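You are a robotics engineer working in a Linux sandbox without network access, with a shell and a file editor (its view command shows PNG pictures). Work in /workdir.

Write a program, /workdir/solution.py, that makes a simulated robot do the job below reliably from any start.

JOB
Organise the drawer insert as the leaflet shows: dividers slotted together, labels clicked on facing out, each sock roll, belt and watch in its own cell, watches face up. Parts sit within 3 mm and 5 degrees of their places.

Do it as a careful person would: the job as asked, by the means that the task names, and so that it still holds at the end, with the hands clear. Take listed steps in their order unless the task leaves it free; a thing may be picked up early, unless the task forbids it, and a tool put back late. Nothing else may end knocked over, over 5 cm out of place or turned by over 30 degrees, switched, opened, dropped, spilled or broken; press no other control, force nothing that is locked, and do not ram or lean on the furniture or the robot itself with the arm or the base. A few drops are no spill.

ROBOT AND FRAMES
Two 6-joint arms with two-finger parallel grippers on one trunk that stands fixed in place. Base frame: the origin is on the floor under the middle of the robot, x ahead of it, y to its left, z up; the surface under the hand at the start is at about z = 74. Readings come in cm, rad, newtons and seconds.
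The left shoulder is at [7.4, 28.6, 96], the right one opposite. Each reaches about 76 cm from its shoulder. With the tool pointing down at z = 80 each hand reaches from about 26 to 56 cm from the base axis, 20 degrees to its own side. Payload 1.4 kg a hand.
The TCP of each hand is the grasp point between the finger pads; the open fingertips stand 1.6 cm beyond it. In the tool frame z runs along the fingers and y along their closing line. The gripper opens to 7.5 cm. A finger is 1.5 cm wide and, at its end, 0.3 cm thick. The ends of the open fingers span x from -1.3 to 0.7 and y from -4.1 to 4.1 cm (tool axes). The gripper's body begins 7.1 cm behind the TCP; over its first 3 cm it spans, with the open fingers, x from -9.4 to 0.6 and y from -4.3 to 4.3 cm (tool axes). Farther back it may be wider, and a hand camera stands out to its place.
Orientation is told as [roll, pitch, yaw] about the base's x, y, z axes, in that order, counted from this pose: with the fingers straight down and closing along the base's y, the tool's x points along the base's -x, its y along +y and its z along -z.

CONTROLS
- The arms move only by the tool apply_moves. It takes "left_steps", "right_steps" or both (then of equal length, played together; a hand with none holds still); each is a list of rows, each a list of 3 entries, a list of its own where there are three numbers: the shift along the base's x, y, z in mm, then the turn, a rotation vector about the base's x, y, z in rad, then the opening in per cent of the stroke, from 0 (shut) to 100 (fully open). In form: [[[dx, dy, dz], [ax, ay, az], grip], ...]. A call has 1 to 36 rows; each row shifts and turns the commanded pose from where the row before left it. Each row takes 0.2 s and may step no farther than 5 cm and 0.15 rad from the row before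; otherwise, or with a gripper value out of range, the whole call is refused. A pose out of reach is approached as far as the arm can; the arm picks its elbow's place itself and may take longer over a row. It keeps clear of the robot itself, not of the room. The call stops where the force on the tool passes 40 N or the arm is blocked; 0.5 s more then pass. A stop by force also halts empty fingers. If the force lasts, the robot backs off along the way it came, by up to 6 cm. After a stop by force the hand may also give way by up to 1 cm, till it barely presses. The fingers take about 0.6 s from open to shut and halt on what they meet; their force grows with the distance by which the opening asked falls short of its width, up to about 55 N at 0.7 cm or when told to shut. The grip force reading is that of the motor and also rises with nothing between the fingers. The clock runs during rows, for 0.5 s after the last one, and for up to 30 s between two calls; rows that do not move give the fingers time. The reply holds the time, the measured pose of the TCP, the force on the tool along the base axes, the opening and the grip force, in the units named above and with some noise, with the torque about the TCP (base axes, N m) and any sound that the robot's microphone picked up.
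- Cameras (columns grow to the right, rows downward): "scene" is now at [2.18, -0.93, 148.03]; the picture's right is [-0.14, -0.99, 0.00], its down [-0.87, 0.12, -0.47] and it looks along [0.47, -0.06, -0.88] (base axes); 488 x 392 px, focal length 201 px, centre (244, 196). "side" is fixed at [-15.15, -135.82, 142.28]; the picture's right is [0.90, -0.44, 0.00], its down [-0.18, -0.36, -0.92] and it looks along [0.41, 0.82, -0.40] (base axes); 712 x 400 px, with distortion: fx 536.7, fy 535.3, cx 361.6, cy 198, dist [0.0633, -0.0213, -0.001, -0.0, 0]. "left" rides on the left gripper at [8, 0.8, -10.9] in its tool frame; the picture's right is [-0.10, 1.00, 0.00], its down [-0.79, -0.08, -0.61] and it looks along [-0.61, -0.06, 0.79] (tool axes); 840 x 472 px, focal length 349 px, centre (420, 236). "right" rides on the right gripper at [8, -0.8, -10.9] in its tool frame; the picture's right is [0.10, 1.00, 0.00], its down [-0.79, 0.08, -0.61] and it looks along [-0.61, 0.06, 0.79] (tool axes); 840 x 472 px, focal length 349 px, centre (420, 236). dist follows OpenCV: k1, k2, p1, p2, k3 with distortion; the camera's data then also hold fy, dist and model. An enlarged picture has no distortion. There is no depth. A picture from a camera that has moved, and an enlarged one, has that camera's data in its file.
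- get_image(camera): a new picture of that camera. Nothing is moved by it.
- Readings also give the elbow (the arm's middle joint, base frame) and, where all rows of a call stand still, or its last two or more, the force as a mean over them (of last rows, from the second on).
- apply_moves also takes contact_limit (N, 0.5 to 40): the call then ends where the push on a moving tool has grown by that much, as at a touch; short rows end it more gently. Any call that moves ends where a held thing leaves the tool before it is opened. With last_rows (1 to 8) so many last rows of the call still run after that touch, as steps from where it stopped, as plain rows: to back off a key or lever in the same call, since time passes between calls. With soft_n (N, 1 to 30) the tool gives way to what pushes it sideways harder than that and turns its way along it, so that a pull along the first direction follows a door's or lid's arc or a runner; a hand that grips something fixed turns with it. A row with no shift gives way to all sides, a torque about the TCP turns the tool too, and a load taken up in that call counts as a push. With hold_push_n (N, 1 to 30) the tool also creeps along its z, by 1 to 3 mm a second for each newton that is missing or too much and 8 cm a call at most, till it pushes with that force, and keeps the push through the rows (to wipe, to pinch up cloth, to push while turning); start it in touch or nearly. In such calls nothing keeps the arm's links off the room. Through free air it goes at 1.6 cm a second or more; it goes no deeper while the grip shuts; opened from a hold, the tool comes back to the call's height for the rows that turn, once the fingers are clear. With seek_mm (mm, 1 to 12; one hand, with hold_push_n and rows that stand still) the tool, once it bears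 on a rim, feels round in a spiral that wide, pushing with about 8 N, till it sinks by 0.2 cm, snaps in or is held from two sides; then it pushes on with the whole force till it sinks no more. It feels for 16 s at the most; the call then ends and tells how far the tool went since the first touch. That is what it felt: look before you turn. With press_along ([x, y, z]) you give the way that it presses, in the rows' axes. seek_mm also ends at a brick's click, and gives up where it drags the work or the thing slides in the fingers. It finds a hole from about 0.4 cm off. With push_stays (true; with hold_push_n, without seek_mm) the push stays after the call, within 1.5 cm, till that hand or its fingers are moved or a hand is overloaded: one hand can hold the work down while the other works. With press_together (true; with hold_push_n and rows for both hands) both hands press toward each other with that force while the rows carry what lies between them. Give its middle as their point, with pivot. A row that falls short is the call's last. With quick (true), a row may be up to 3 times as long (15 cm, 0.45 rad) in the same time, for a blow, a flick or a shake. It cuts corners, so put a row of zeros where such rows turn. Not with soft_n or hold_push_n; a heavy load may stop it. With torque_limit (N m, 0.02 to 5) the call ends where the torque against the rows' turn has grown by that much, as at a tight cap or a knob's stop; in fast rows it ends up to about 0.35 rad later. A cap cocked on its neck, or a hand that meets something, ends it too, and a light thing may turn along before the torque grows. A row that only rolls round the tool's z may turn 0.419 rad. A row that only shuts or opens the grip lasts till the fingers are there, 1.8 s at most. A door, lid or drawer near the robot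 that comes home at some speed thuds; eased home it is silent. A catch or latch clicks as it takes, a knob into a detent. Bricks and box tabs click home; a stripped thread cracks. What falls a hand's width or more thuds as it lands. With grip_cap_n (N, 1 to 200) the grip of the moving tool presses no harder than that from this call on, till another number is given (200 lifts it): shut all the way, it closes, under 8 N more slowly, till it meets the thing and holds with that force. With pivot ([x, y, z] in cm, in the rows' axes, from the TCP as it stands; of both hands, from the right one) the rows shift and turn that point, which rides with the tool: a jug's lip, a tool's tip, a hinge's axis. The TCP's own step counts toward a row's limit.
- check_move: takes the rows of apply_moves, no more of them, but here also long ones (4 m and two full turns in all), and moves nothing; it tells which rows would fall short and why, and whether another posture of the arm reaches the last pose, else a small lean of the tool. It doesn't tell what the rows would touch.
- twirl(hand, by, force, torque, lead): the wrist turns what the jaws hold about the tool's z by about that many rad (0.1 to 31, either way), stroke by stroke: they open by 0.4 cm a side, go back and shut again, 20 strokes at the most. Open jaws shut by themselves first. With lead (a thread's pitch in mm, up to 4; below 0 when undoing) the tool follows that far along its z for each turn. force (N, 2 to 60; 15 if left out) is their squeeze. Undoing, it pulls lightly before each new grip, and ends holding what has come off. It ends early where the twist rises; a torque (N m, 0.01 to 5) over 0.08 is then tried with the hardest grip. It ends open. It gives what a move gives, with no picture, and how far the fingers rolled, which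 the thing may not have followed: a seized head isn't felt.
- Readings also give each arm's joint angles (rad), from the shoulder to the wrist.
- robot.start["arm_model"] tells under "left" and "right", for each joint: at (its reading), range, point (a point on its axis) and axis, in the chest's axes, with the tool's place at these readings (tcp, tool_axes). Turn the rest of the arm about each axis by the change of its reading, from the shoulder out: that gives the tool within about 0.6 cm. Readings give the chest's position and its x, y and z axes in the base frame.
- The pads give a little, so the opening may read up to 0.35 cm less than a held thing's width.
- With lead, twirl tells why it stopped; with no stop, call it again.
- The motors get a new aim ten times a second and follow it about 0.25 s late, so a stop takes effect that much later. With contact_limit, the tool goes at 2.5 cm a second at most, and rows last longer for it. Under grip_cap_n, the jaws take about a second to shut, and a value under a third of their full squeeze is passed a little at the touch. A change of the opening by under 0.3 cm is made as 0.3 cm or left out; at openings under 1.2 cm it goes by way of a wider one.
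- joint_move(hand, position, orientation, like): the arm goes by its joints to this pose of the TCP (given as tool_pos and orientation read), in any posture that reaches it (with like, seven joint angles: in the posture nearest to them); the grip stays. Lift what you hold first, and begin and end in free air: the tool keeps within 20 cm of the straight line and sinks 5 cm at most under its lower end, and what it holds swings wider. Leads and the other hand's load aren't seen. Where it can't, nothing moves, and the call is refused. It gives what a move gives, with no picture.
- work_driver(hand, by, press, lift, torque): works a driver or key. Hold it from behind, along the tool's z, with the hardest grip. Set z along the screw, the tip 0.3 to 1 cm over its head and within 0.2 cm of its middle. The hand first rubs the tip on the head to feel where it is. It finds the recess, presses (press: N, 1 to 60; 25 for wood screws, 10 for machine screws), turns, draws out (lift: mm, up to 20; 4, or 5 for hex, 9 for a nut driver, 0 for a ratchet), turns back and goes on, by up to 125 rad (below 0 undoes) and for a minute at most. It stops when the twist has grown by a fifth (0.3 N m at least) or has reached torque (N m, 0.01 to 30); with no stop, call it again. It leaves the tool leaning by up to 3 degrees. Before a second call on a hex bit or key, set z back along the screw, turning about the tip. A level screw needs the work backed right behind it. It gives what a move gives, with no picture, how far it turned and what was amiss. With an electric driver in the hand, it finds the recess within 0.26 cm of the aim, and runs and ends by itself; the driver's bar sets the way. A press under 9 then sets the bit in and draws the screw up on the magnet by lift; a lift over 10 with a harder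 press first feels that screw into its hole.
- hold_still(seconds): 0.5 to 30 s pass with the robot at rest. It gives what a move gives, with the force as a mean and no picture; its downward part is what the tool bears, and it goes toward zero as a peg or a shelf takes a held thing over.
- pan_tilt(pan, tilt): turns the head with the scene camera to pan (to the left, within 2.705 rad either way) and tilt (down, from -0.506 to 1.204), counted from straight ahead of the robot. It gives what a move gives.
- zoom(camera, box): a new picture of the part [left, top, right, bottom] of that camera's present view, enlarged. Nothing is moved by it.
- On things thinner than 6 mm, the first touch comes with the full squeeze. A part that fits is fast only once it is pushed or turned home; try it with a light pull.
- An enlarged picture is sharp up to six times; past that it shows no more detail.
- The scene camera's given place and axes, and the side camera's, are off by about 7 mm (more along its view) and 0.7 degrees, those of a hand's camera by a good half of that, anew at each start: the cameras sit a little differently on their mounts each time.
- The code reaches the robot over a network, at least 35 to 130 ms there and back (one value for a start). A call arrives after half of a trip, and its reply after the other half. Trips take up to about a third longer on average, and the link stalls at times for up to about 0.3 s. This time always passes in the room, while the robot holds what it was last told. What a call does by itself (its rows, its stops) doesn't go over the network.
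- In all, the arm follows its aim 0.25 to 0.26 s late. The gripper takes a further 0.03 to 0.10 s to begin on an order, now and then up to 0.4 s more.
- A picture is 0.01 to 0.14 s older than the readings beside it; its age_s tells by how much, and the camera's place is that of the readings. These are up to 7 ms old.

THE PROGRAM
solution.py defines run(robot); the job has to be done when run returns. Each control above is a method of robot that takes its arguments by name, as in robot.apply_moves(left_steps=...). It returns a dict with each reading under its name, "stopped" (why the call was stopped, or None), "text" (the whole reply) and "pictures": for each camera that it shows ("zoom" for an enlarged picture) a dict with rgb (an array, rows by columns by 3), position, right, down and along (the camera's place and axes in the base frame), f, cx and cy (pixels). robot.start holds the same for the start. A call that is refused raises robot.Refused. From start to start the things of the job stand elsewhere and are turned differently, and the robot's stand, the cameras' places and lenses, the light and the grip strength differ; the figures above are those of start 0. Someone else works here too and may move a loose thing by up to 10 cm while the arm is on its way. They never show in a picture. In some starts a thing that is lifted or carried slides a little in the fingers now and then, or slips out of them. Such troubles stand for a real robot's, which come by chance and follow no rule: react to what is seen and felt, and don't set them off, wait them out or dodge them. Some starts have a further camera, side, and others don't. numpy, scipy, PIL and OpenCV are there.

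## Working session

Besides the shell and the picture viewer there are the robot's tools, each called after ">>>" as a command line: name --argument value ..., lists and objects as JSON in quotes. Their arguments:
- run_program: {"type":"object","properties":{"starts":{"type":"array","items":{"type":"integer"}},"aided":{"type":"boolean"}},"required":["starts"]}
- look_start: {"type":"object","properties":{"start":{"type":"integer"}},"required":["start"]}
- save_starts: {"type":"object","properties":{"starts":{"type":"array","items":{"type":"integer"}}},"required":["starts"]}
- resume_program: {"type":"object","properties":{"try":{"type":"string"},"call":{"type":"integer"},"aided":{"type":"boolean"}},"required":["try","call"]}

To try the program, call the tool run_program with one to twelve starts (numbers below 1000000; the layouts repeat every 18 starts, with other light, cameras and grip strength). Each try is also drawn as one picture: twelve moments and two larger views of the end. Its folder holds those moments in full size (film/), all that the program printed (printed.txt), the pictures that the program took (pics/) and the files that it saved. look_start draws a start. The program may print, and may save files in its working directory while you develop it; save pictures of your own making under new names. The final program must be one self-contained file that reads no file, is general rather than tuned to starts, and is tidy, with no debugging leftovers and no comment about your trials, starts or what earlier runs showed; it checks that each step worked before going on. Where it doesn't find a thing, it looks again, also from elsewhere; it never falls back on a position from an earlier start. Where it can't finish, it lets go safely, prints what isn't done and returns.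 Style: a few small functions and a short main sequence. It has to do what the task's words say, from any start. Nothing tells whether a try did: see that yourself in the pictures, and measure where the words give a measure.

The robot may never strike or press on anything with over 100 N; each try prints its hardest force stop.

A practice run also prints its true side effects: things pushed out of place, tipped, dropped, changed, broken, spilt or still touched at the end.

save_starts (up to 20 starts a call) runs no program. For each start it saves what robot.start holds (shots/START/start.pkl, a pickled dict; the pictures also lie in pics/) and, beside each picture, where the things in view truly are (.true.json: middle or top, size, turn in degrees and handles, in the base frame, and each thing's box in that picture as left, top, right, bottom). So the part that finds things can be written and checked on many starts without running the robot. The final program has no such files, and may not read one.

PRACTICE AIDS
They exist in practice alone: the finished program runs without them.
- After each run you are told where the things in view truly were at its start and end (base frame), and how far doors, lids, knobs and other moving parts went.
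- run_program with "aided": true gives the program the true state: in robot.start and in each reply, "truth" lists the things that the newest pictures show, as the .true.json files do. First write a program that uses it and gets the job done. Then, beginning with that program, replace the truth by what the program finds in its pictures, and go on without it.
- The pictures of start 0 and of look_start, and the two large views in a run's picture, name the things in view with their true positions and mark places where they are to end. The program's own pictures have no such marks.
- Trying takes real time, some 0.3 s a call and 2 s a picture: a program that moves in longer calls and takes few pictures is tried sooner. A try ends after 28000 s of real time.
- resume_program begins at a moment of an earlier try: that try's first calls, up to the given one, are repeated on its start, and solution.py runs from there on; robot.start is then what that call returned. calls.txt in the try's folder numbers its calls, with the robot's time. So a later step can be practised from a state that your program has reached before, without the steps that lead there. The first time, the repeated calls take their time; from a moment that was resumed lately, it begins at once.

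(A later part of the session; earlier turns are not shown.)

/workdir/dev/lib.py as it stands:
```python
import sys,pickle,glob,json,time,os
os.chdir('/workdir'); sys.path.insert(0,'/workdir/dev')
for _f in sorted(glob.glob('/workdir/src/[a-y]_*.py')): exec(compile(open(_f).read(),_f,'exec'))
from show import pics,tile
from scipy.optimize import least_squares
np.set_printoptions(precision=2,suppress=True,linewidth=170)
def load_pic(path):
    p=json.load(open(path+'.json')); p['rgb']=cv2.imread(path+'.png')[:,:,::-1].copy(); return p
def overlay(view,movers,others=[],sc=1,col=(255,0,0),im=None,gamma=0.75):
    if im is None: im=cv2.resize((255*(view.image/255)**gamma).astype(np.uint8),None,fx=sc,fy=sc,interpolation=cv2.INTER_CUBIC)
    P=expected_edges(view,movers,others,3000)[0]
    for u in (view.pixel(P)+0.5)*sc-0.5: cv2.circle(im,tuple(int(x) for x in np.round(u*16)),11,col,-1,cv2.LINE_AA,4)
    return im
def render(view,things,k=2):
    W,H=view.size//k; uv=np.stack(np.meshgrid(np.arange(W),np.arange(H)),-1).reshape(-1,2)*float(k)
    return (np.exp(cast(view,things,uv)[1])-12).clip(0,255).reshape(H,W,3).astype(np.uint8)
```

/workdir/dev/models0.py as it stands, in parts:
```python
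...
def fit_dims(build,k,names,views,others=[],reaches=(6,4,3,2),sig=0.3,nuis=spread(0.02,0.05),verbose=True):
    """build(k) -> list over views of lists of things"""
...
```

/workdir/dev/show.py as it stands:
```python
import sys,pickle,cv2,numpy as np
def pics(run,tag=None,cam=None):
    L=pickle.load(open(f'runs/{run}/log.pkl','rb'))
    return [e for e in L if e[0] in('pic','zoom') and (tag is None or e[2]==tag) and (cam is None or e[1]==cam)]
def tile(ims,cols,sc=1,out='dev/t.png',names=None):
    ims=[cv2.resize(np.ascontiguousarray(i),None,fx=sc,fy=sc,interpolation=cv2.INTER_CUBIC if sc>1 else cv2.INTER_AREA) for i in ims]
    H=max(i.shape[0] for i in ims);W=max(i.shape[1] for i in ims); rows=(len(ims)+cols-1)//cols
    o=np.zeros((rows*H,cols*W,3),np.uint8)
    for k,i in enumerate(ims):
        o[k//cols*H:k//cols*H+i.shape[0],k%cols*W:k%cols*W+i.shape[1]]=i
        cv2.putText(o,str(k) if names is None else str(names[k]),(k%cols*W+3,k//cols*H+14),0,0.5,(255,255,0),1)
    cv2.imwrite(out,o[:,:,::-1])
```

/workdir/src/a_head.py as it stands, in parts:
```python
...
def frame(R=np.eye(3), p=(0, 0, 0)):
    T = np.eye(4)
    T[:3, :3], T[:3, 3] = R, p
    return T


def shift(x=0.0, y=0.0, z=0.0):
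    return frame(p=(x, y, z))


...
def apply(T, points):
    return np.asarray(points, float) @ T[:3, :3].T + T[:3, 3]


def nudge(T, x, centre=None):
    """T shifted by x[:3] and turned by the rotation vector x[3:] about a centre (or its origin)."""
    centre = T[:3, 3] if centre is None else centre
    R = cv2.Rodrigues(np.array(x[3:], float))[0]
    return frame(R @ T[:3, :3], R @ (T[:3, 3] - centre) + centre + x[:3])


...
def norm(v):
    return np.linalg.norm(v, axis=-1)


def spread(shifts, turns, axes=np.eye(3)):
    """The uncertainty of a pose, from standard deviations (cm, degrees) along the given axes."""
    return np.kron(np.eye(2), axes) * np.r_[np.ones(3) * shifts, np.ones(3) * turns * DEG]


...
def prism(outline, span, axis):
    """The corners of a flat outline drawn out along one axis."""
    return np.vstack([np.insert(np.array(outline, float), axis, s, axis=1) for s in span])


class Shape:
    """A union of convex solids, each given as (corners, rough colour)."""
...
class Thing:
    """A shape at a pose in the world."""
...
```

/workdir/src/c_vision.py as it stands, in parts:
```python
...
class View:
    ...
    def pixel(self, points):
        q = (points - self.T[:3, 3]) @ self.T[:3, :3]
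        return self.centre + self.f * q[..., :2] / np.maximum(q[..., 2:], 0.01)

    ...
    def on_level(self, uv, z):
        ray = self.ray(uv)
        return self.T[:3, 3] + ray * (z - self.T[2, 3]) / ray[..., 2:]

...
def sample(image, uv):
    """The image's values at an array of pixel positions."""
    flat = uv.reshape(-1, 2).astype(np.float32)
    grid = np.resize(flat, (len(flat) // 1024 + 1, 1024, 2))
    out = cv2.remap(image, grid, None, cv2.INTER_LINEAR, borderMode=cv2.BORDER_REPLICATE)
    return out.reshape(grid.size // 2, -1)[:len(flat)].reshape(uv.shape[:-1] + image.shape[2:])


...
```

View /workdir/dev/t.png

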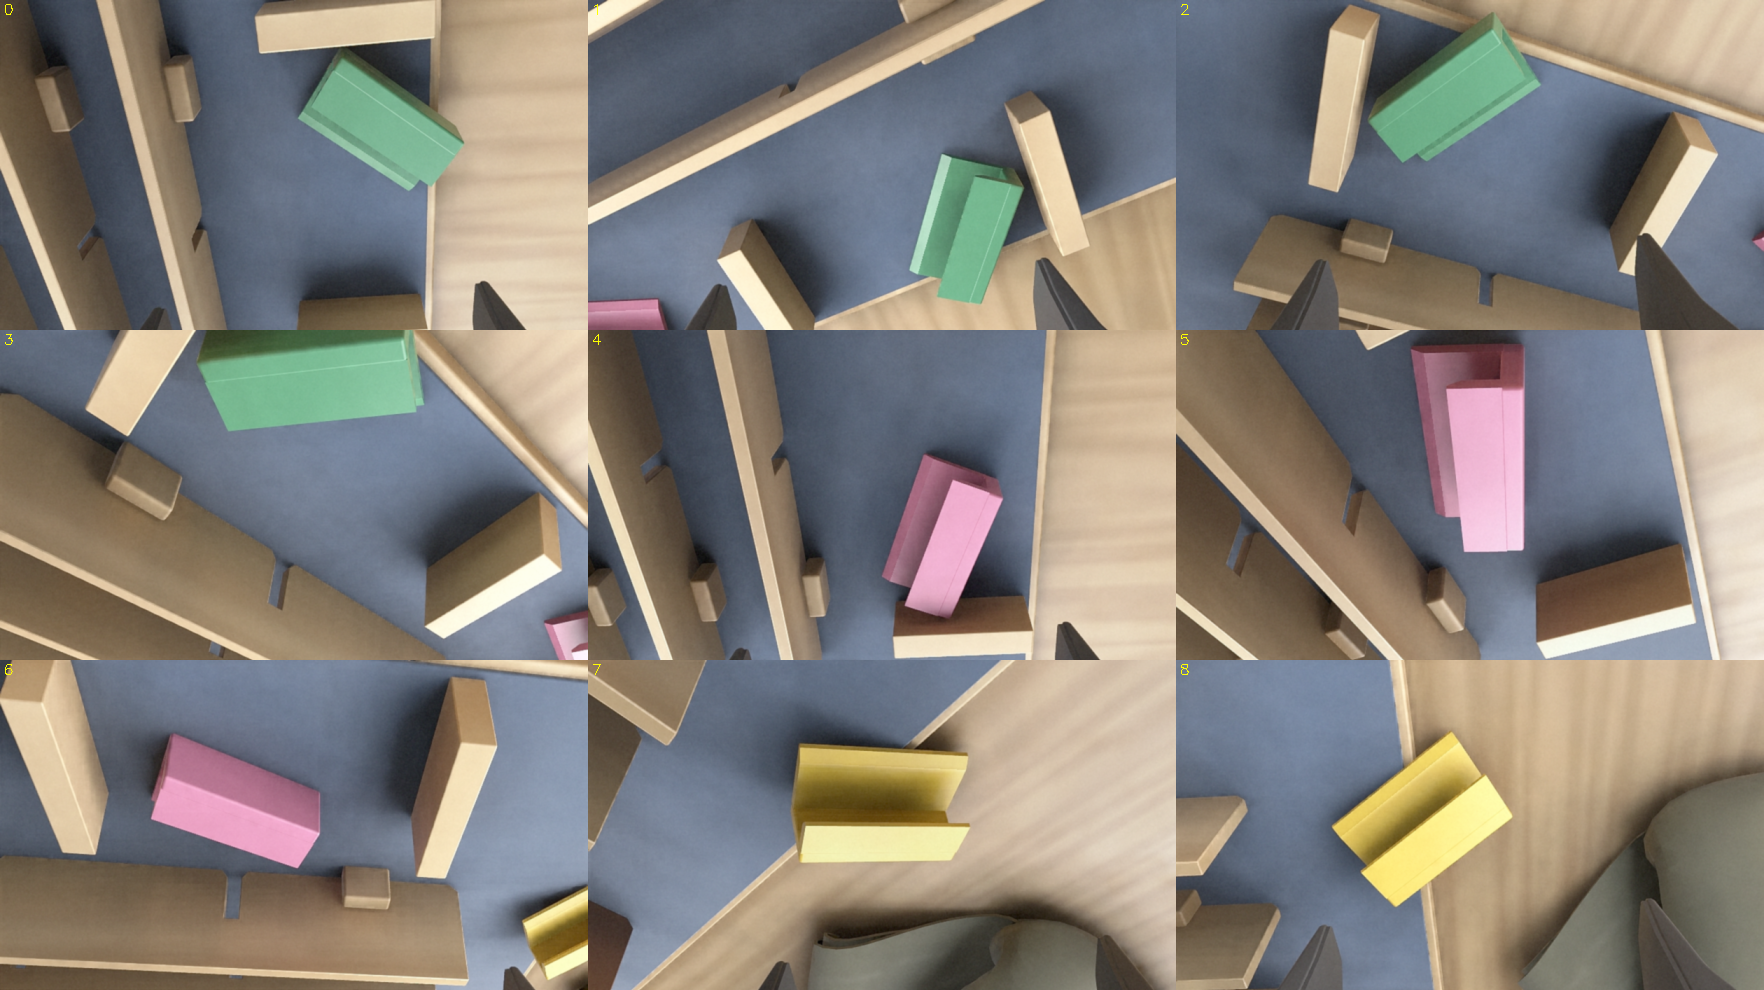

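```bash
cd /workdir; cat > dev/labfit.py <<'E'
exec(open('dev/lib.py').read()); exec(open('dev/models0.py').read())
Z=pickle.load(open('dev/z8.pkl','rb'))
V=[z[1] for z in Z[:9]]
# hand-picked corner pixels (tile coordinates, scale 0.7)
def px(i,u,v): return np.array([(u-i%3*588)/0.7,(v-i//3*330.4)/0.7])
def tri(obs):
    A=np.zeros((3,3));b=np.zeros(3)
    for i,u,v in obs:
        d=V[i].ray(px(i,u,v)); d/=norm(d); M=np.eye(3)-np.outer(d,d); A+=M; b+=M@V[i].T[:3,3]
    return np.linalg.solve(A,b)
for i,u,v,z in [(0,345,47,1.7),(0,463,141,1.7),(0,430,185,1.7),(4,1001,497,1.7),(4,948,617,1.7),(4,953,480,1.7),(4,926,455,0.05),(4,883,577,0.05)]:
    print(i,V[i].on_level(px(i,u,v),z))
print(tri([(4,1001,497),(5,1523,379),(6,174,735)]),tri([(4,948,617),(5,1522,550)]),tri([(4,953,480),(5,1447,388)]))
E
python dev/labfit.py
```

```text
0 [-7.45 41.19  1.7 ]
0 [-4.64 44.52  1.7 ]
0 [-3.36 43.58  1.7 ]
4 [ 7.34 42.43  1.7 ]
4 [11.33 40.79  1.7 ]
4 [ 6.76 41.03  1.7 ]
4 [ 6.48 40.26  0.05]
4 [10.56 38.57  0.05]
[ 5.49 42.    1.88] [10.24 40.06  1.43] [ 5.12 40.41  2.36]
```

```bash
cd /workdir; cat > dev/labfit.py <<'E'
exec(open('dev/lib.py').read()); exec(open('dev/models0.py').read())
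Z=pickle.load(open('dev/z8.pkl','rb'))
V=[z[1] for z in Z[:9]]
def lab(k,col):
    k=type('K',(),k)
    S=[(box((-k.w,k.w2),(-k.L,k.L),(0,k.t)),col)]
    S+=[(prism([(-k.w,0),(-k.g,0),(-k.g,-k.lt+k.c),(-k.w+k.e,-k.lt),(-k.w,-k.lt)],(-k.L2,k.L2),1),col)]
    S+=[(prism([(k.w2,0),(k.g2,0),(k.g2,-k.lb+k.c),(k.w2-k.e,-k.lb),(k.w2,-k.lb)],(-k.L2,k.L2),1),col)]
    return Shape(S,0.12)
k=dict(w=0.85,w2=0.85,L=2.2,L2=2.2,t=0.5,g=0.55,g2=0.55,lt=1.8,lb=1.0,c=0.35,e=0.08)
def mask(v,name):
    hsv=cv2.cvtColor(v.image/255,cv2.COLOR_RGB2HSV); h,s=hsv[...,0],hsv[...,1]
    m={'green':(abs(h-145)<25)&(s>0.25),'pink':(abs(h-328)<22)&(s>0.15),'yellow':(abs(h-52)<10)&(s>0.35)}[name]
    n,l,st,_=cv2.connectedComponentsWithStats(cv2.morphologyEx(m.astype(np.uint8),cv2.MORPH_OPEN,np.ones((3,3))))
    return l==1+st[1:,4].argmax()
D=np.c_[np.cos(np.arange(24)*15*DEG),np.sin(np.arange(24)*15*DEG)]
COL=dict(green=(95,180,125),pink=(235,140,190),yellow=(240,215,85))
out={}
for name,ids in (('green',(0,1,2)),('pink',(4,5,6)),('yellow',(7,8))):
    vs=[V[i] for i in ids]; ms=[mask(v,name) for v in vs]
    H=[(np.argwhere(m)[:,::-1]@D.T).max(0) for m in ms]
    c=np.mean([v.on_level(np.argwhere(m)[:,::-1].mean(0),0.9) for v,m in zip(vs,ms)],0)
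    sh=lab(k,COL[name]); C=sh.corners[ConvexHull(sh.corners).vertices]
    res=[]
    for R0 in Rotation.create_group('O').as_matrix():
        def f(x):
            P=apply(nudge(frame(R0,c),x),C); return np.concatenate([(v.pixel(P)@D.T).max(0)-h for v,h in zip(vs,H)])
        r=least_squares(f,np.zeros(6),loss='soft_l1',max_nfev=30); res.append((r.cost,nudge(frame(R0,c),r.x)))
    res.sort(key=lambda r:r[0]); print(name,np.round([r[0] for r in res[:10]])); print(res[0][1])
    out[name]=(vs,Thing(sh,res[0][1]))
    for it in range(2): print(fit(vs,[out[name][1]],[Thing(KIT)],spread(0.1,2))[0])
pickle.dump({n:o[1].T for n,o in out.items()},open('dev/labT.pkl','wb'))
allv=[(v,n) for n in out for v in out[n][0]]
for it in range(3):
    k=fit_dims(lambda k:[[Thing(lab(k,COL[n]),out[n][1].T)] for v,n in allv],k,['w','w2','L','t','lt','lb','g','g2','c','e','L2'],[v for v,n in allv],[Thing(KIT)],reaches=(5,3),nuis=spread(0.01,0.03))
    for n in out:
        out[n][1].shape=lab(k,COL[n]); print(fit(out[n][0],[out[n][1]],[Thing(KIT)],spread(0.1,2))[0],end=' ')
ims=[]
for v,n in allv:
    t=out[n][1]; im=overlay(v,[t],[Thing(KIT)],2); 
    for u in v.pixel(apply(t.T,t.shape.points)): cv2.circle(im,tuple(int(x) for x in np.round(((u+.5)*2-.5)*16)),8,(0,0,255),-1,cv2.LINE_AA,4)
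    u=np.clip((v.pixel(t.T[:3,3])*2).astype(int),270,np.array(im.shape[1::-1])-270); ims.append(im[u[1]-270:u[1]+270,u[0]-270:u[0]+270])
tile(ims,4,0.85)
E
python dev/labfit.py
```

```text
green [113. 113. 113. 190. 190. 190. 220. 220. 227. 227.]
[[ 0.75 -0.61  0.28 -4.72]
 [-0.56 -0.79 -0.23 41.92]
 [ 0.36  0.02 -0.93  0.27]
 [ 0.    0.    0.    1.  ]]
0.29005562857805045
0.28688971047929346
pink [2108. 2108. 2108. 2121. 2121. 2121. 2121. 2172. 2173. 2228.]
[[ 0.36 -0.93 -0.    6.31]
 [ 0.93  0.36  0.03 39.65]
 [-0.02 -0.01  1.    1.13]
 [ 0.    0.    0.    1.  ]]
0.39933486904840565
0.39741492713203386
yellow [508. 516. 537. 538. 542. 542. 556. 556. 576. 576.]
[[ 0.53 -0.81  0.25 19.27]
 [-0.53 -0.54 -0.65 34.51]
 [ 0.66  0.21 -0.72 -0.55]
 [ 0.    0.    0.    1.  ]]
0.37922979045536287
0.3809838962189959
med 0.77 w=0.84(0.01), w2=0.85(0.01), L=2.19(0.00), t=0.56(0.01), lt=1.83(0.01), lb=1.01(0.01), g=0.47(0.01), g2=0.57(0.01), c=0.23(0.01), e=0.07(0.00), L2=2.20(0.00)
0.37757448105385955 0.4857758521915229 0.3894881578460041 med 0.56 w=0.82(0.01), w2=0.85(0.01), L=2.19(0.00), t=0.58(0.01), lt=1.88(0.01), lb=1.00(0.01), g=0.44(0.01), g2=0.57(0.01), c=0.22(0.01), e=0.07(0.00), L2=2.20(0.00)
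0.37655699687802763 0.4925950799418302 0.3886948043793552 med 0.43 w=0.81(0.01), w2=0.85(0.01), L=2.20(0.00), t=0.58(0.01), lt=1.91(0.01), lb=1.01(0.01), g=0.43(0.01), g2=0.58(0.01), c=0.22(0.01), e=0.06(0.00), L2=2.19(0.00)
0.3791452574394837 0.5151412333145236 0.388253127942244 
```

View /workdir/dev/t.png

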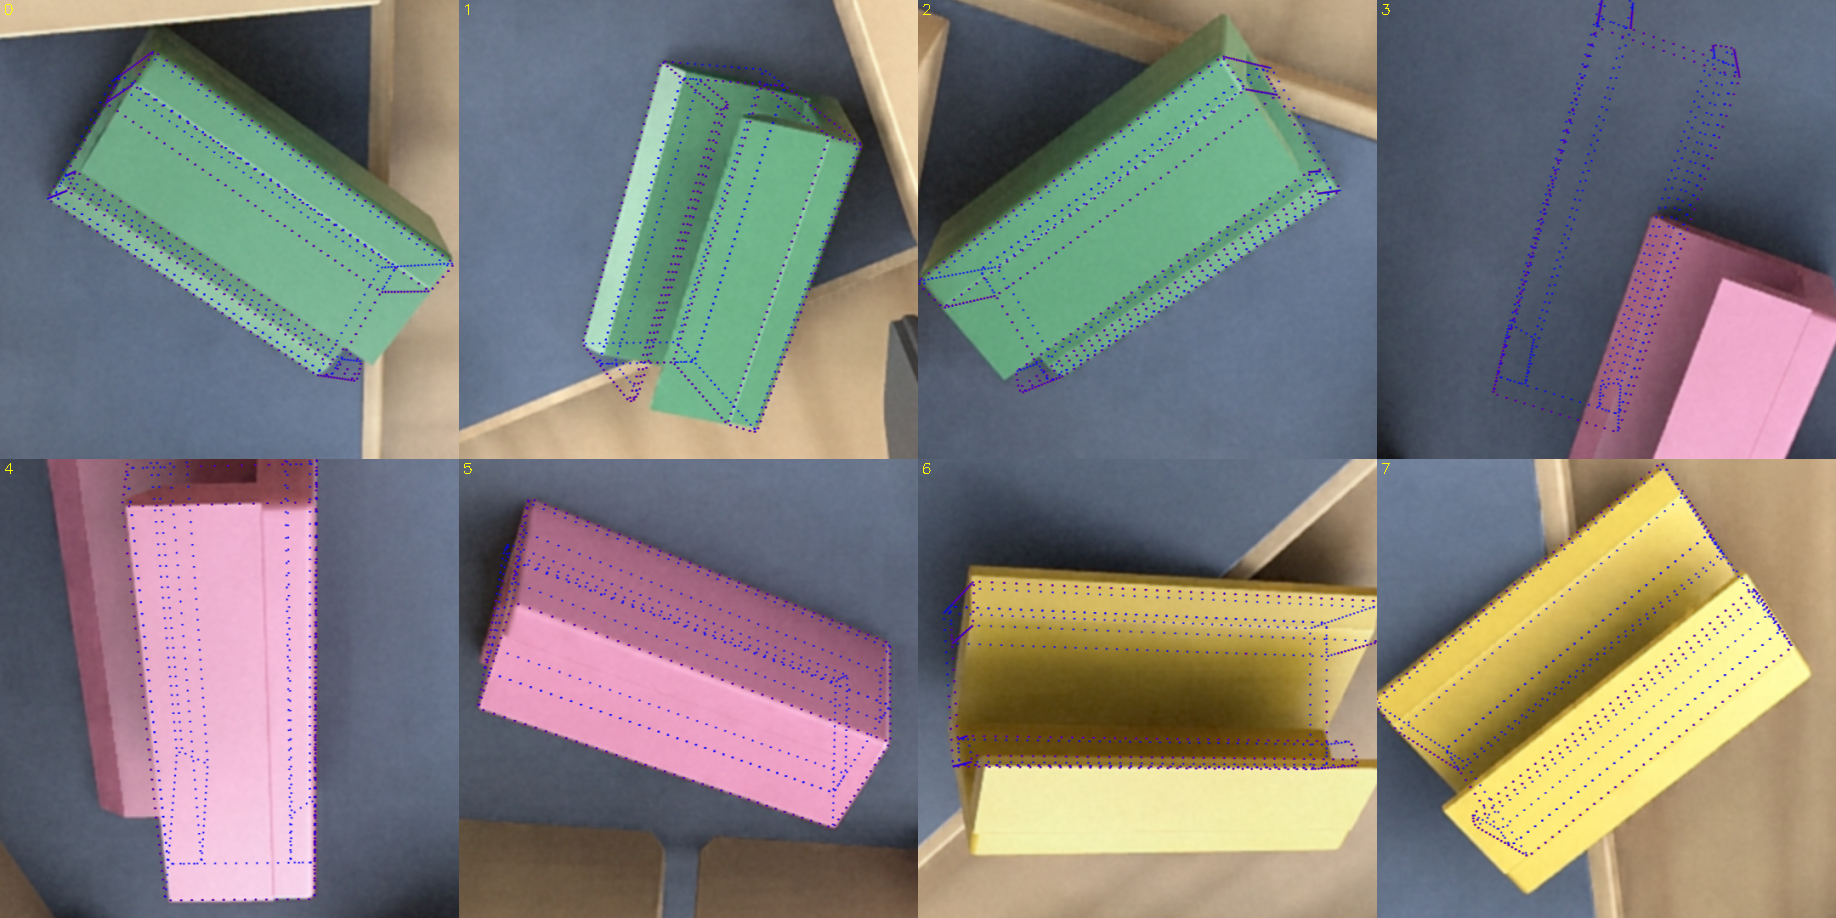

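```bash
cd /workdir; cat > dev/t1.py <<'E'
exec(open('dev/lib.py').read()); exec(open('dev/models0.py').read())
Z=pickle.load(open('dev/z8.pkl','rb'))
V=[z[1] for z in Z[:9]]
def px(i,u,v): return np.array([(u-i%3*588)/0.7,(v-i//3*330.4)/0.7])
for n,i,u,v in [('g top',0,380,120),('g web',0,400,88),('g chamf',1,925,210),('g in',1,945,220),('mat',0,300,200),('matshadow',0,320,65),('table',0,520,150),('p top',4,955,540),('p in',4,925,510),('p end',5,1510,360),('p web',6,240,775),('y top',7,880,845),('y in',7,880,790),('y dark',7,880,812),('beech',5,1600,630),('beech dark',5,1600,590),('div',6,150,930),('cloth',8,1720,900)]:
    c=sample(V[i].image,px(i,u,v)[None])[0]; print(n,c.round(),cv2.cvtColor(c[None,None]/255,cv2.COLOR_RGB2HSV)[0,0], np.log(c/c[1]))
ims=[overlay(v,[Thing(KIT)]+[Thing(LONG if y<26 else SHORT,shift(2,y,2)) for y in RACK_Y],[],1) for v in V]
tile(ims,3,0.6)
E
python dev/t1.py
```

```text
g top [ 88. 157. 117.] [144.9    0.44   0.61] [-0.57  0.   -0.29]
g web [41. 56. 38.] [108.33   0.33   0.22] [-0.31  0.   -0.4 ]
g chamf [ 72. 101. 102.] [182.31   0.29   0.4 ] [-0.34  0.    0.01]
g in [ 61. 120.  83.] [142.81   0.49   0.47] [-0.67  0.   -0.36]
mat [ 69.  82. 103.] [216.06   0.33   0.4 ] [-0.18  0.    0.22]
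matshadow [31. 36. 44.] [217.28   0.3    0.17] [-0.15  0.    0.21]
table [185. 154. 122.] [30.54  0.34  0.73] [ 0.18  0.   -0.23]
p top [238. 153. 194.] [331.08   0.36   0.94] [0.45 0.   0.24]
p in [120.  67.  87.] [337.98   0.44   0.47] [0.58 0.   0.25]
p end [90. 38. 45.] [352.59   0.57   0.35] [0.85 0.   0.15]
p web [147.  77. 106.] [335.53   0.47   0.58] [0.64 0.   0.31]
y top [240. 229. 148.] [53.13  0.38  0.94] [ 0.04  0.   -0.44]
y in [80. 61. 14.] [42.7   0.82  0.31] [ 0.27  0.   -1.45]
y dark [58. 35.  3.] [35.09  0.95  0.23] [ 0.5   0.   -2.53]
beech [245. 246. 226.] [64.22  0.08  0.97] [-0.01  0.   -0.09]
beech dark [65. 40. 27.] [20.45  0.59  0.26] [ 0.49  0.   -0.4 ]
div [107.  85.  61.] [31.72  0.43  0.42] [ 0.23  0.   -0.34]
cloth [87. 86. 71.] [54.38  0.19  0.34] [ 0.02  0.   -0.19]
```

View /workdir/dev/t.png

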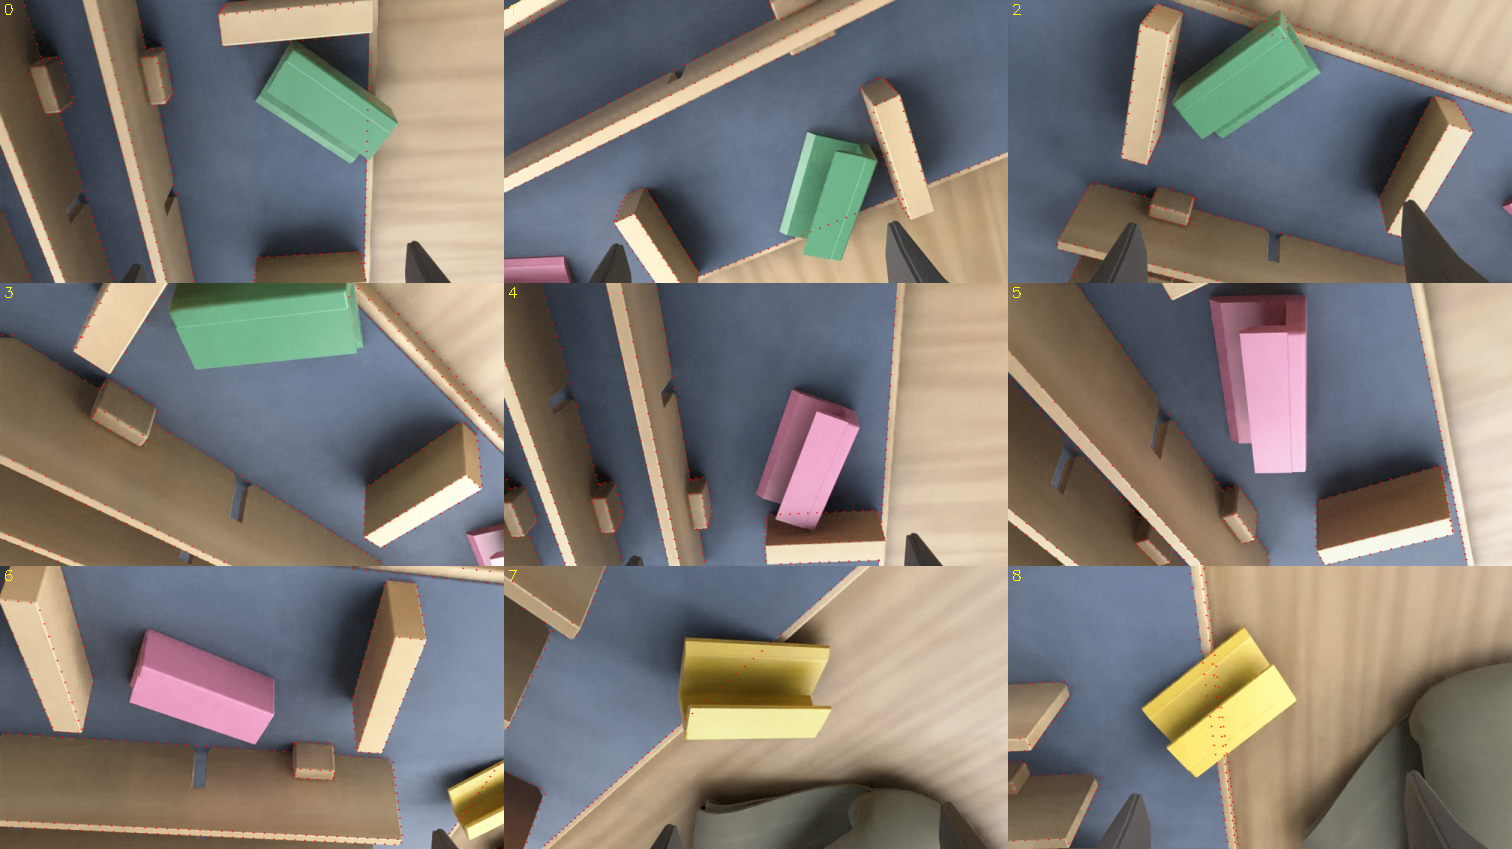

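```bash
cd /workdir; ls runs/007_start8; tail -5 runs/007_start8/calls.txt | cut -c1-200; ls runs/007_start8/pics | grep -v -E "png|[0-9]_(left|right|zoom|scene|side).json" | head; sed -i "s/'green':(abs(h-145)<25)&(s>0.25),'pink':(abs(h-328)<22)&(s>0.15)/'green':(abs(h-135)<40)\&(s>0.2),'pink':((abs(h-335)<25)|(h<3))\&(s>0.15)/; s/('pink',(4,5,6))/('pink',(5,6))/" dev/labfit.py; python dev/labfit.py
```

```text
calls.txt
film
film.png
log.pkl
pics
printed.txt
solution.py
159 196.5 s apply_moves
160 197.9 s apply_moves
161 198.0 s get_image
162 198.2 s zoom
163 199.6 s apply_moves
green [ 92.  92.  93.  93.  93. 135. 135. 135. 135. 215.]
[[ 0.73 -0.6   0.32 -4.71]
 [-0.54 -0.8  -0.27 41.93]
 [ 0.42  0.03 -0.91  0.21]
 [ 0.    0.    0.    1.  ]]
0.28523595050669814
0.28885507469252625
pink [ 51.  51.  52. 158. 159. 181. 192. 198. 201. 201.]
[[ 0.02  0.93  0.36  6.37]
 [ 0.06 -0.36  0.93 39.86]
 [ 1.    0.   -0.06  0.82]
 [ 0.    0.    0.    1.  ]]
0.481680190436471
0.5209662372099814
yellow [508. 516. 537. 538. 542. 542. 556. 556. 576. 576.]
[[ 0.53 -0.81  0.25 19.27]
 [-0.53 -0.54 -0.65 34.51]
 [ 0.66  0.21 -0.72 -0.55]
 [ 0.    0.    0.    1.  ]]
0.3792297904553629
0.380983896218996
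med 0.91 w=0.84(0.01), w2=0.87(0.01), L=2.19(0.00), t=0.54(0.01), lt=1.80(0.01), lb=1.00(0.01), g=0.47(0.01), g2=0.57(0.01), c=0.22(0.01), e=0.08(0.00), L2=2.20(0.00)
0.3707627768755121 0.5660598468632527 0.400875991150271 med 0.71 w=0.84(0.01), w2=0.88(0.01), L=2.19(0.00), t=0.55(0.01), lt=1.83(0.01), lb=1.00(0.01), g=0.45(0.01), g2=0.59(0.01), c=0.20(0.01), e=0.08(0.00), L2=2.20(0.00)
0.40381392657331017 0.5738095674323426 0.4201549110642912 med 0.56 w=0.82(0.01), w2=0.88(0.01), L=2.18(0.00), t=0.55(0.01), lt=1.87(0.01), lb=1.02(0.01), g=0.44(0.01), g2=0.59(0.01), c=0.23(0.01), e=0.07(0.00), L2=2.20(0.00)
0.4030826435532803 0.6999331203669334 0.4123571696867571 
```

```bash
cd /workdir; cat > dev/t1.py <<'E'
src=open('dev/labfit.py').read().split("out={}")[0]; exec(src)
def hullpts(d):
    w,L,lt,lb=d; return prism([(-w,0.5),(w,0.5),(w,0.5-lb),(-w,0.5-lt)],(-L,L),1)
for name,ids in (('green',(0,1,2)),('pink',(5,6)),('pink',(4,)),('yellow',(7,8))):
    vs=[V[i] for i in ids]; ms=[mask(v,name) for v in vs]
    H=[(np.argwhere(m)[:,::-1]@D.T).max(0)+0.5 for m in ms]
    c=np.mean([v.on_level(np.argwhere(m)[:,::-1].mean(0),0.9) for v,m in zip(vs,ms)],0); res=[]
    for R0 in Rotation.random(60,random_state=1).as_matrix():
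        def f(x):
            P=apply(nudge(frame(R0,c),x[:6]),hullpts(x[6:])); return np.concatenate([(v.pixel(P)@D.T).max(0)-h for v,h in zip(vs,H)]+[(x[6:]-[0.85,2.2,2.3,1.5])*3])
        r=least_squares(f,np.r_[np.zeros(6),0.85,2.2,2.3,1.5],loss='soft_l1',max_nfev=60); res.append((r.cost,nudge(frame(R0,c),r.x[:6]),r.x[6:]))
    res.sort(key=lambda r:r[0]); last=-1
    for r in res[:12]:
        if r[0]-last>0.5: print(name,round(r[0],1),r[2],r[1][:3,3],'x',r[1][:3,0],'z',r[1][:3,2])
        last=r[0]
ims=[]
for i,n in ((0,'green'),(1,'green'),(2,'green'),(4,'pink'),(5,'pink'),(6,'pink'),(7,'yellow'),(8,'yellow')):
    m=mask(V[i],n); im=(255*(V[i].image/255)**0.6).astype(np.uint8); im=cv2.resize(im,None,fx=1.5,fy=1.5,interpolation=cv2.INTER_CUBIC)
    cs=cv2.findContours(cv2.resize(m.astype(np.uint8),None,fx=1.5,fy=1.5,interpolation=cv2.INTER_NEAREST),cv2.RETR_EXTERNAL,cv2.CHAIN_APPROX_NONE)[0]; cv2.drawContours(im,cs,-1,(255,0,0),1)
    u=np.clip((np.argwhere(m).mean(0)[::-1]*1.5).astype(int),230,np.array(im.shape[1::-1])-230); ims.append(im[u[1]-230:u[1]+230,u[0]-230:u[0]+230])
tile(ims,4,0.9)
E
python dev/t1.py
```

```text
green 59.1 [1.   2.16 2.17 1.43] [-5.36 42.41  0.77] x [-0.15  0.12  0.98] z [-0.78  0.59 -0.2 ]
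green 62.0 [1.   2.16 1.43 2.16] [-5.36 42.41  0.77] x [ 0.16 -0.12 -0.98] z [-0.78  0.59 -0.2 ]
pink 19.5 [0.83 2.2  2.48 1.6 ] [ 6.41 39.93  0.86] x [0.02 0.01 1.  ] z [ 0.37  0.93 -0.02]
pink 22.8 [0.83 2.2  1.6  2.48] [ 6.41 39.93  0.86] x [-0.02 -0.01 -1.  ] z [ 0.37  0.93 -0.02]
pink 80.2 [0.63 2.24 2.17 2.55] [ 6.41 39.94  0.78] x [ 0.13  0.14 -0.98] z [0.28 0.94 0.18]
pink 104.8 [1.06 2.21 1.91 0.93] [ 6.29 39.53  0.74] x [ 0.32  0.86 -0.4 ] z [0.12 0.38 0.92]
pink 2.7 [0.81 2.13 2.35 1.54] [ 8.9  41.12  1.53] x [0.02 0.02 1.  ] z [ 0.38  0.92 -0.02]
pink 7.6 [1.25 1.83 2.45 1.34] [ 7.66 40.35  3.48] x [-0.03  0.34  0.94] z [-0.43 -0.85  0.29]
pink 15.2 [1.02 2.09 1.49 1.95] [ 8.71 40.96  1.6 ] x [ 0.01 -0.22 -0.97] z [ 0.4   0.89 -0.2 ]
pink 15.7 [1.68 0.9  2.05 1.62] [ 7.55 40.94  4.55] x [ 0.65 -0.46  0.6 ] z [0.24 0.88 0.41]
pink 16.9 [0.76 2.09 2.33 1.75] [ 8.43 40.27  1.19] x [-0.38 -0.84  0.39] z [-0.09 -0.39 -0.92]
yellow 258.7 [0.64 2.07 3.33 5.33] [19.85 33.12 -2.61] x [-0.53  0.56 -0.64] z [ 0.26 -0.61 -0.75]
yellow 260.6 [0.65 2.08 5.09 2.95] [19.8  33.26 -2.42] x [ 0.53 -0.56  0.64] z [ 0.26 -0.61 -0.75]
yellow 261.6 [0.66 2.08 5.17 3.06] [19.81 33.23 -2.49] x [ 0.53 -0.57  0.63] z [ 0.26 -0.6  -0.76]
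yellow 263.3 [2.04 2.69 1.12 0.78] [19.19 34.42 -1.02] x [-0.84 -0.52  0.13] z [ 0.46 -0.56  0.69]
yellow 266.2 [2.05 2.99 1.02 1.35] [19.27 34.33 -1.33] x [-0.8  -0.57  0.17] z [-0.54  0.56 -0.63]
yellow 276.7 [0.52 2.06 5.99 1.35] [18.64 35.79  0.52] x [-0.53  0.55 -0.65] z [-0.25  0.63  0.74]
```

View /workdir/dev/t.png

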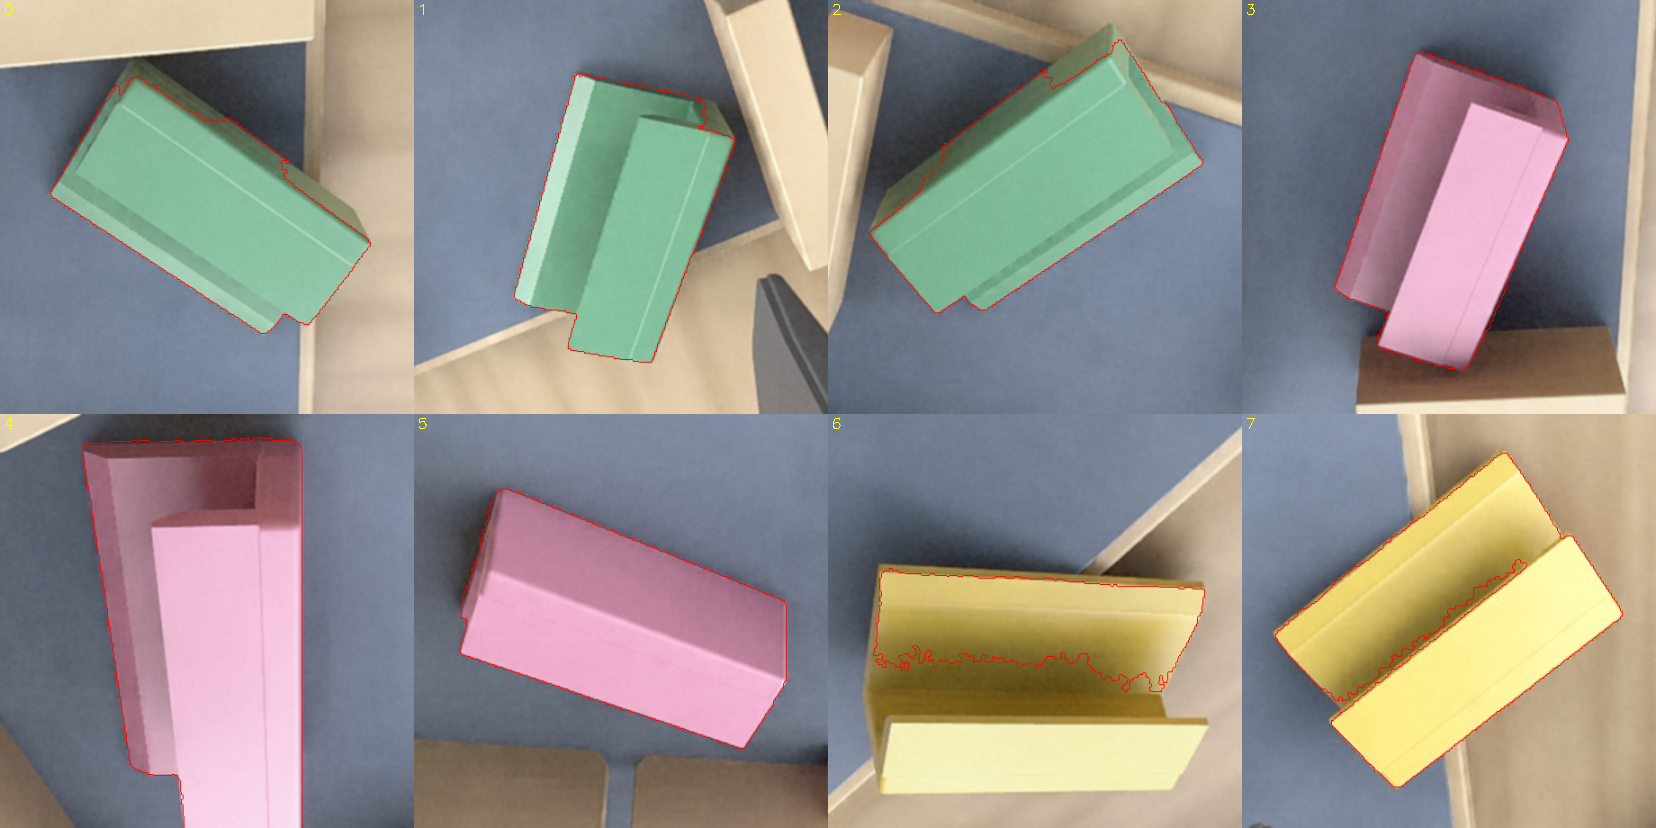

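```bash
cd /workdir; python - <<'E'
s=open('dev/labfit.py').read()
a=s.index('    hsv='); b=s.index('    n,l,st')
s=s[:a]+"""    L=np.log(v.image+4); a,b=L[...,0]-L[...,1],L[...,2]-L[...,1]
    m={'green':(a+b<-0.35)&(a<-0.08),'pink':(a+b>0.33)&(a>0.12),'yellow':(b<-0.28-1.2*a)&(a>-0.08)}[name]
"""+s[b:]
s=s.replace("lt=1.8,lb=1.0","lt=1.95,lb=1.08").replace("w=0.85,w2=0.85","w=0.83,w2=0.83")
open('dev/labfit.py','w').write(s)
E
python dev/labfit.py
```

```text
green [ 51.  51.  51. 140. 141. 141. 141. 173. 173. 173.]
[[ 0.    0.61 -0.79 -5.48]
 [ 0.01  0.79  0.61 42.5 ]
 [ 1.   -0.01 -0.    0.87]
 [ 0.    0.    0.    1.  ]]
0.7111868131544351
0.7110473327571457
pink [ 20.  21.  21. 176. 176. 204. 205. 207. 221. 223.]
[[ 0.01  0.93  0.36  6.4 ]
 [ 0.02 -0.36  0.93 39.93]
 [ 1.   -0.   -0.02  0.86]
 [ 0.    0.    0.    1.  ]]
0.7802178360451845
0.7778620966470128
yellow [14. 14. 14. 14. 21. 21. 21. 21. 41. 41.]
[[ 0.34 -0.82  0.46 19.52]
 [ 0.01 -0.48 -0.88 34.55]
 [ 0.94  0.3  -0.15  0.7 ]
 [ 0.    0.    0.    1.  ]]
0.6210993767949176
0.6208546107277674
med 0.59 w=0.84(0.01), w2=0.84(0.01), L=2.19(0.00), t=0.50(0.00), lt=1.96(0.00), lb=1.10(0.00), g=0.55(0.01), g2=0.55(0.02), c=0.30(0.02), e=0.10(0.00), L2=2.20(0.00)
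0.7129384477077194 0.8198123401688655 0.6091751881953391 med 0.67 w=0.84(0.01), w2=0.84(0.01), L=2.19(0.00), t=0.49(0.00), lt=1.98(0.00), lb=1.11(0.00), g=0.55(0.01), g2=0.54(0.02), c=0.28(0.03), e=0.11(0.00), L2=2.20(0.00)
0.7158700428942807 0.8053460968386872 0.6171505777838587 med 0.68 w=0.84(0.01), w2=0.84(0.01), L=2.18(0.00), t=0.48(0.00), lt=1.99(0.00), lb=1.12(0.00), g=0.55(0.01), g2=0.55(0.02), c=0.26(0.02), e=0.11(0.00), L2=2.20(0.00)
0.7147685056402157 0.8260104107734427 0.6267010121050305 
```

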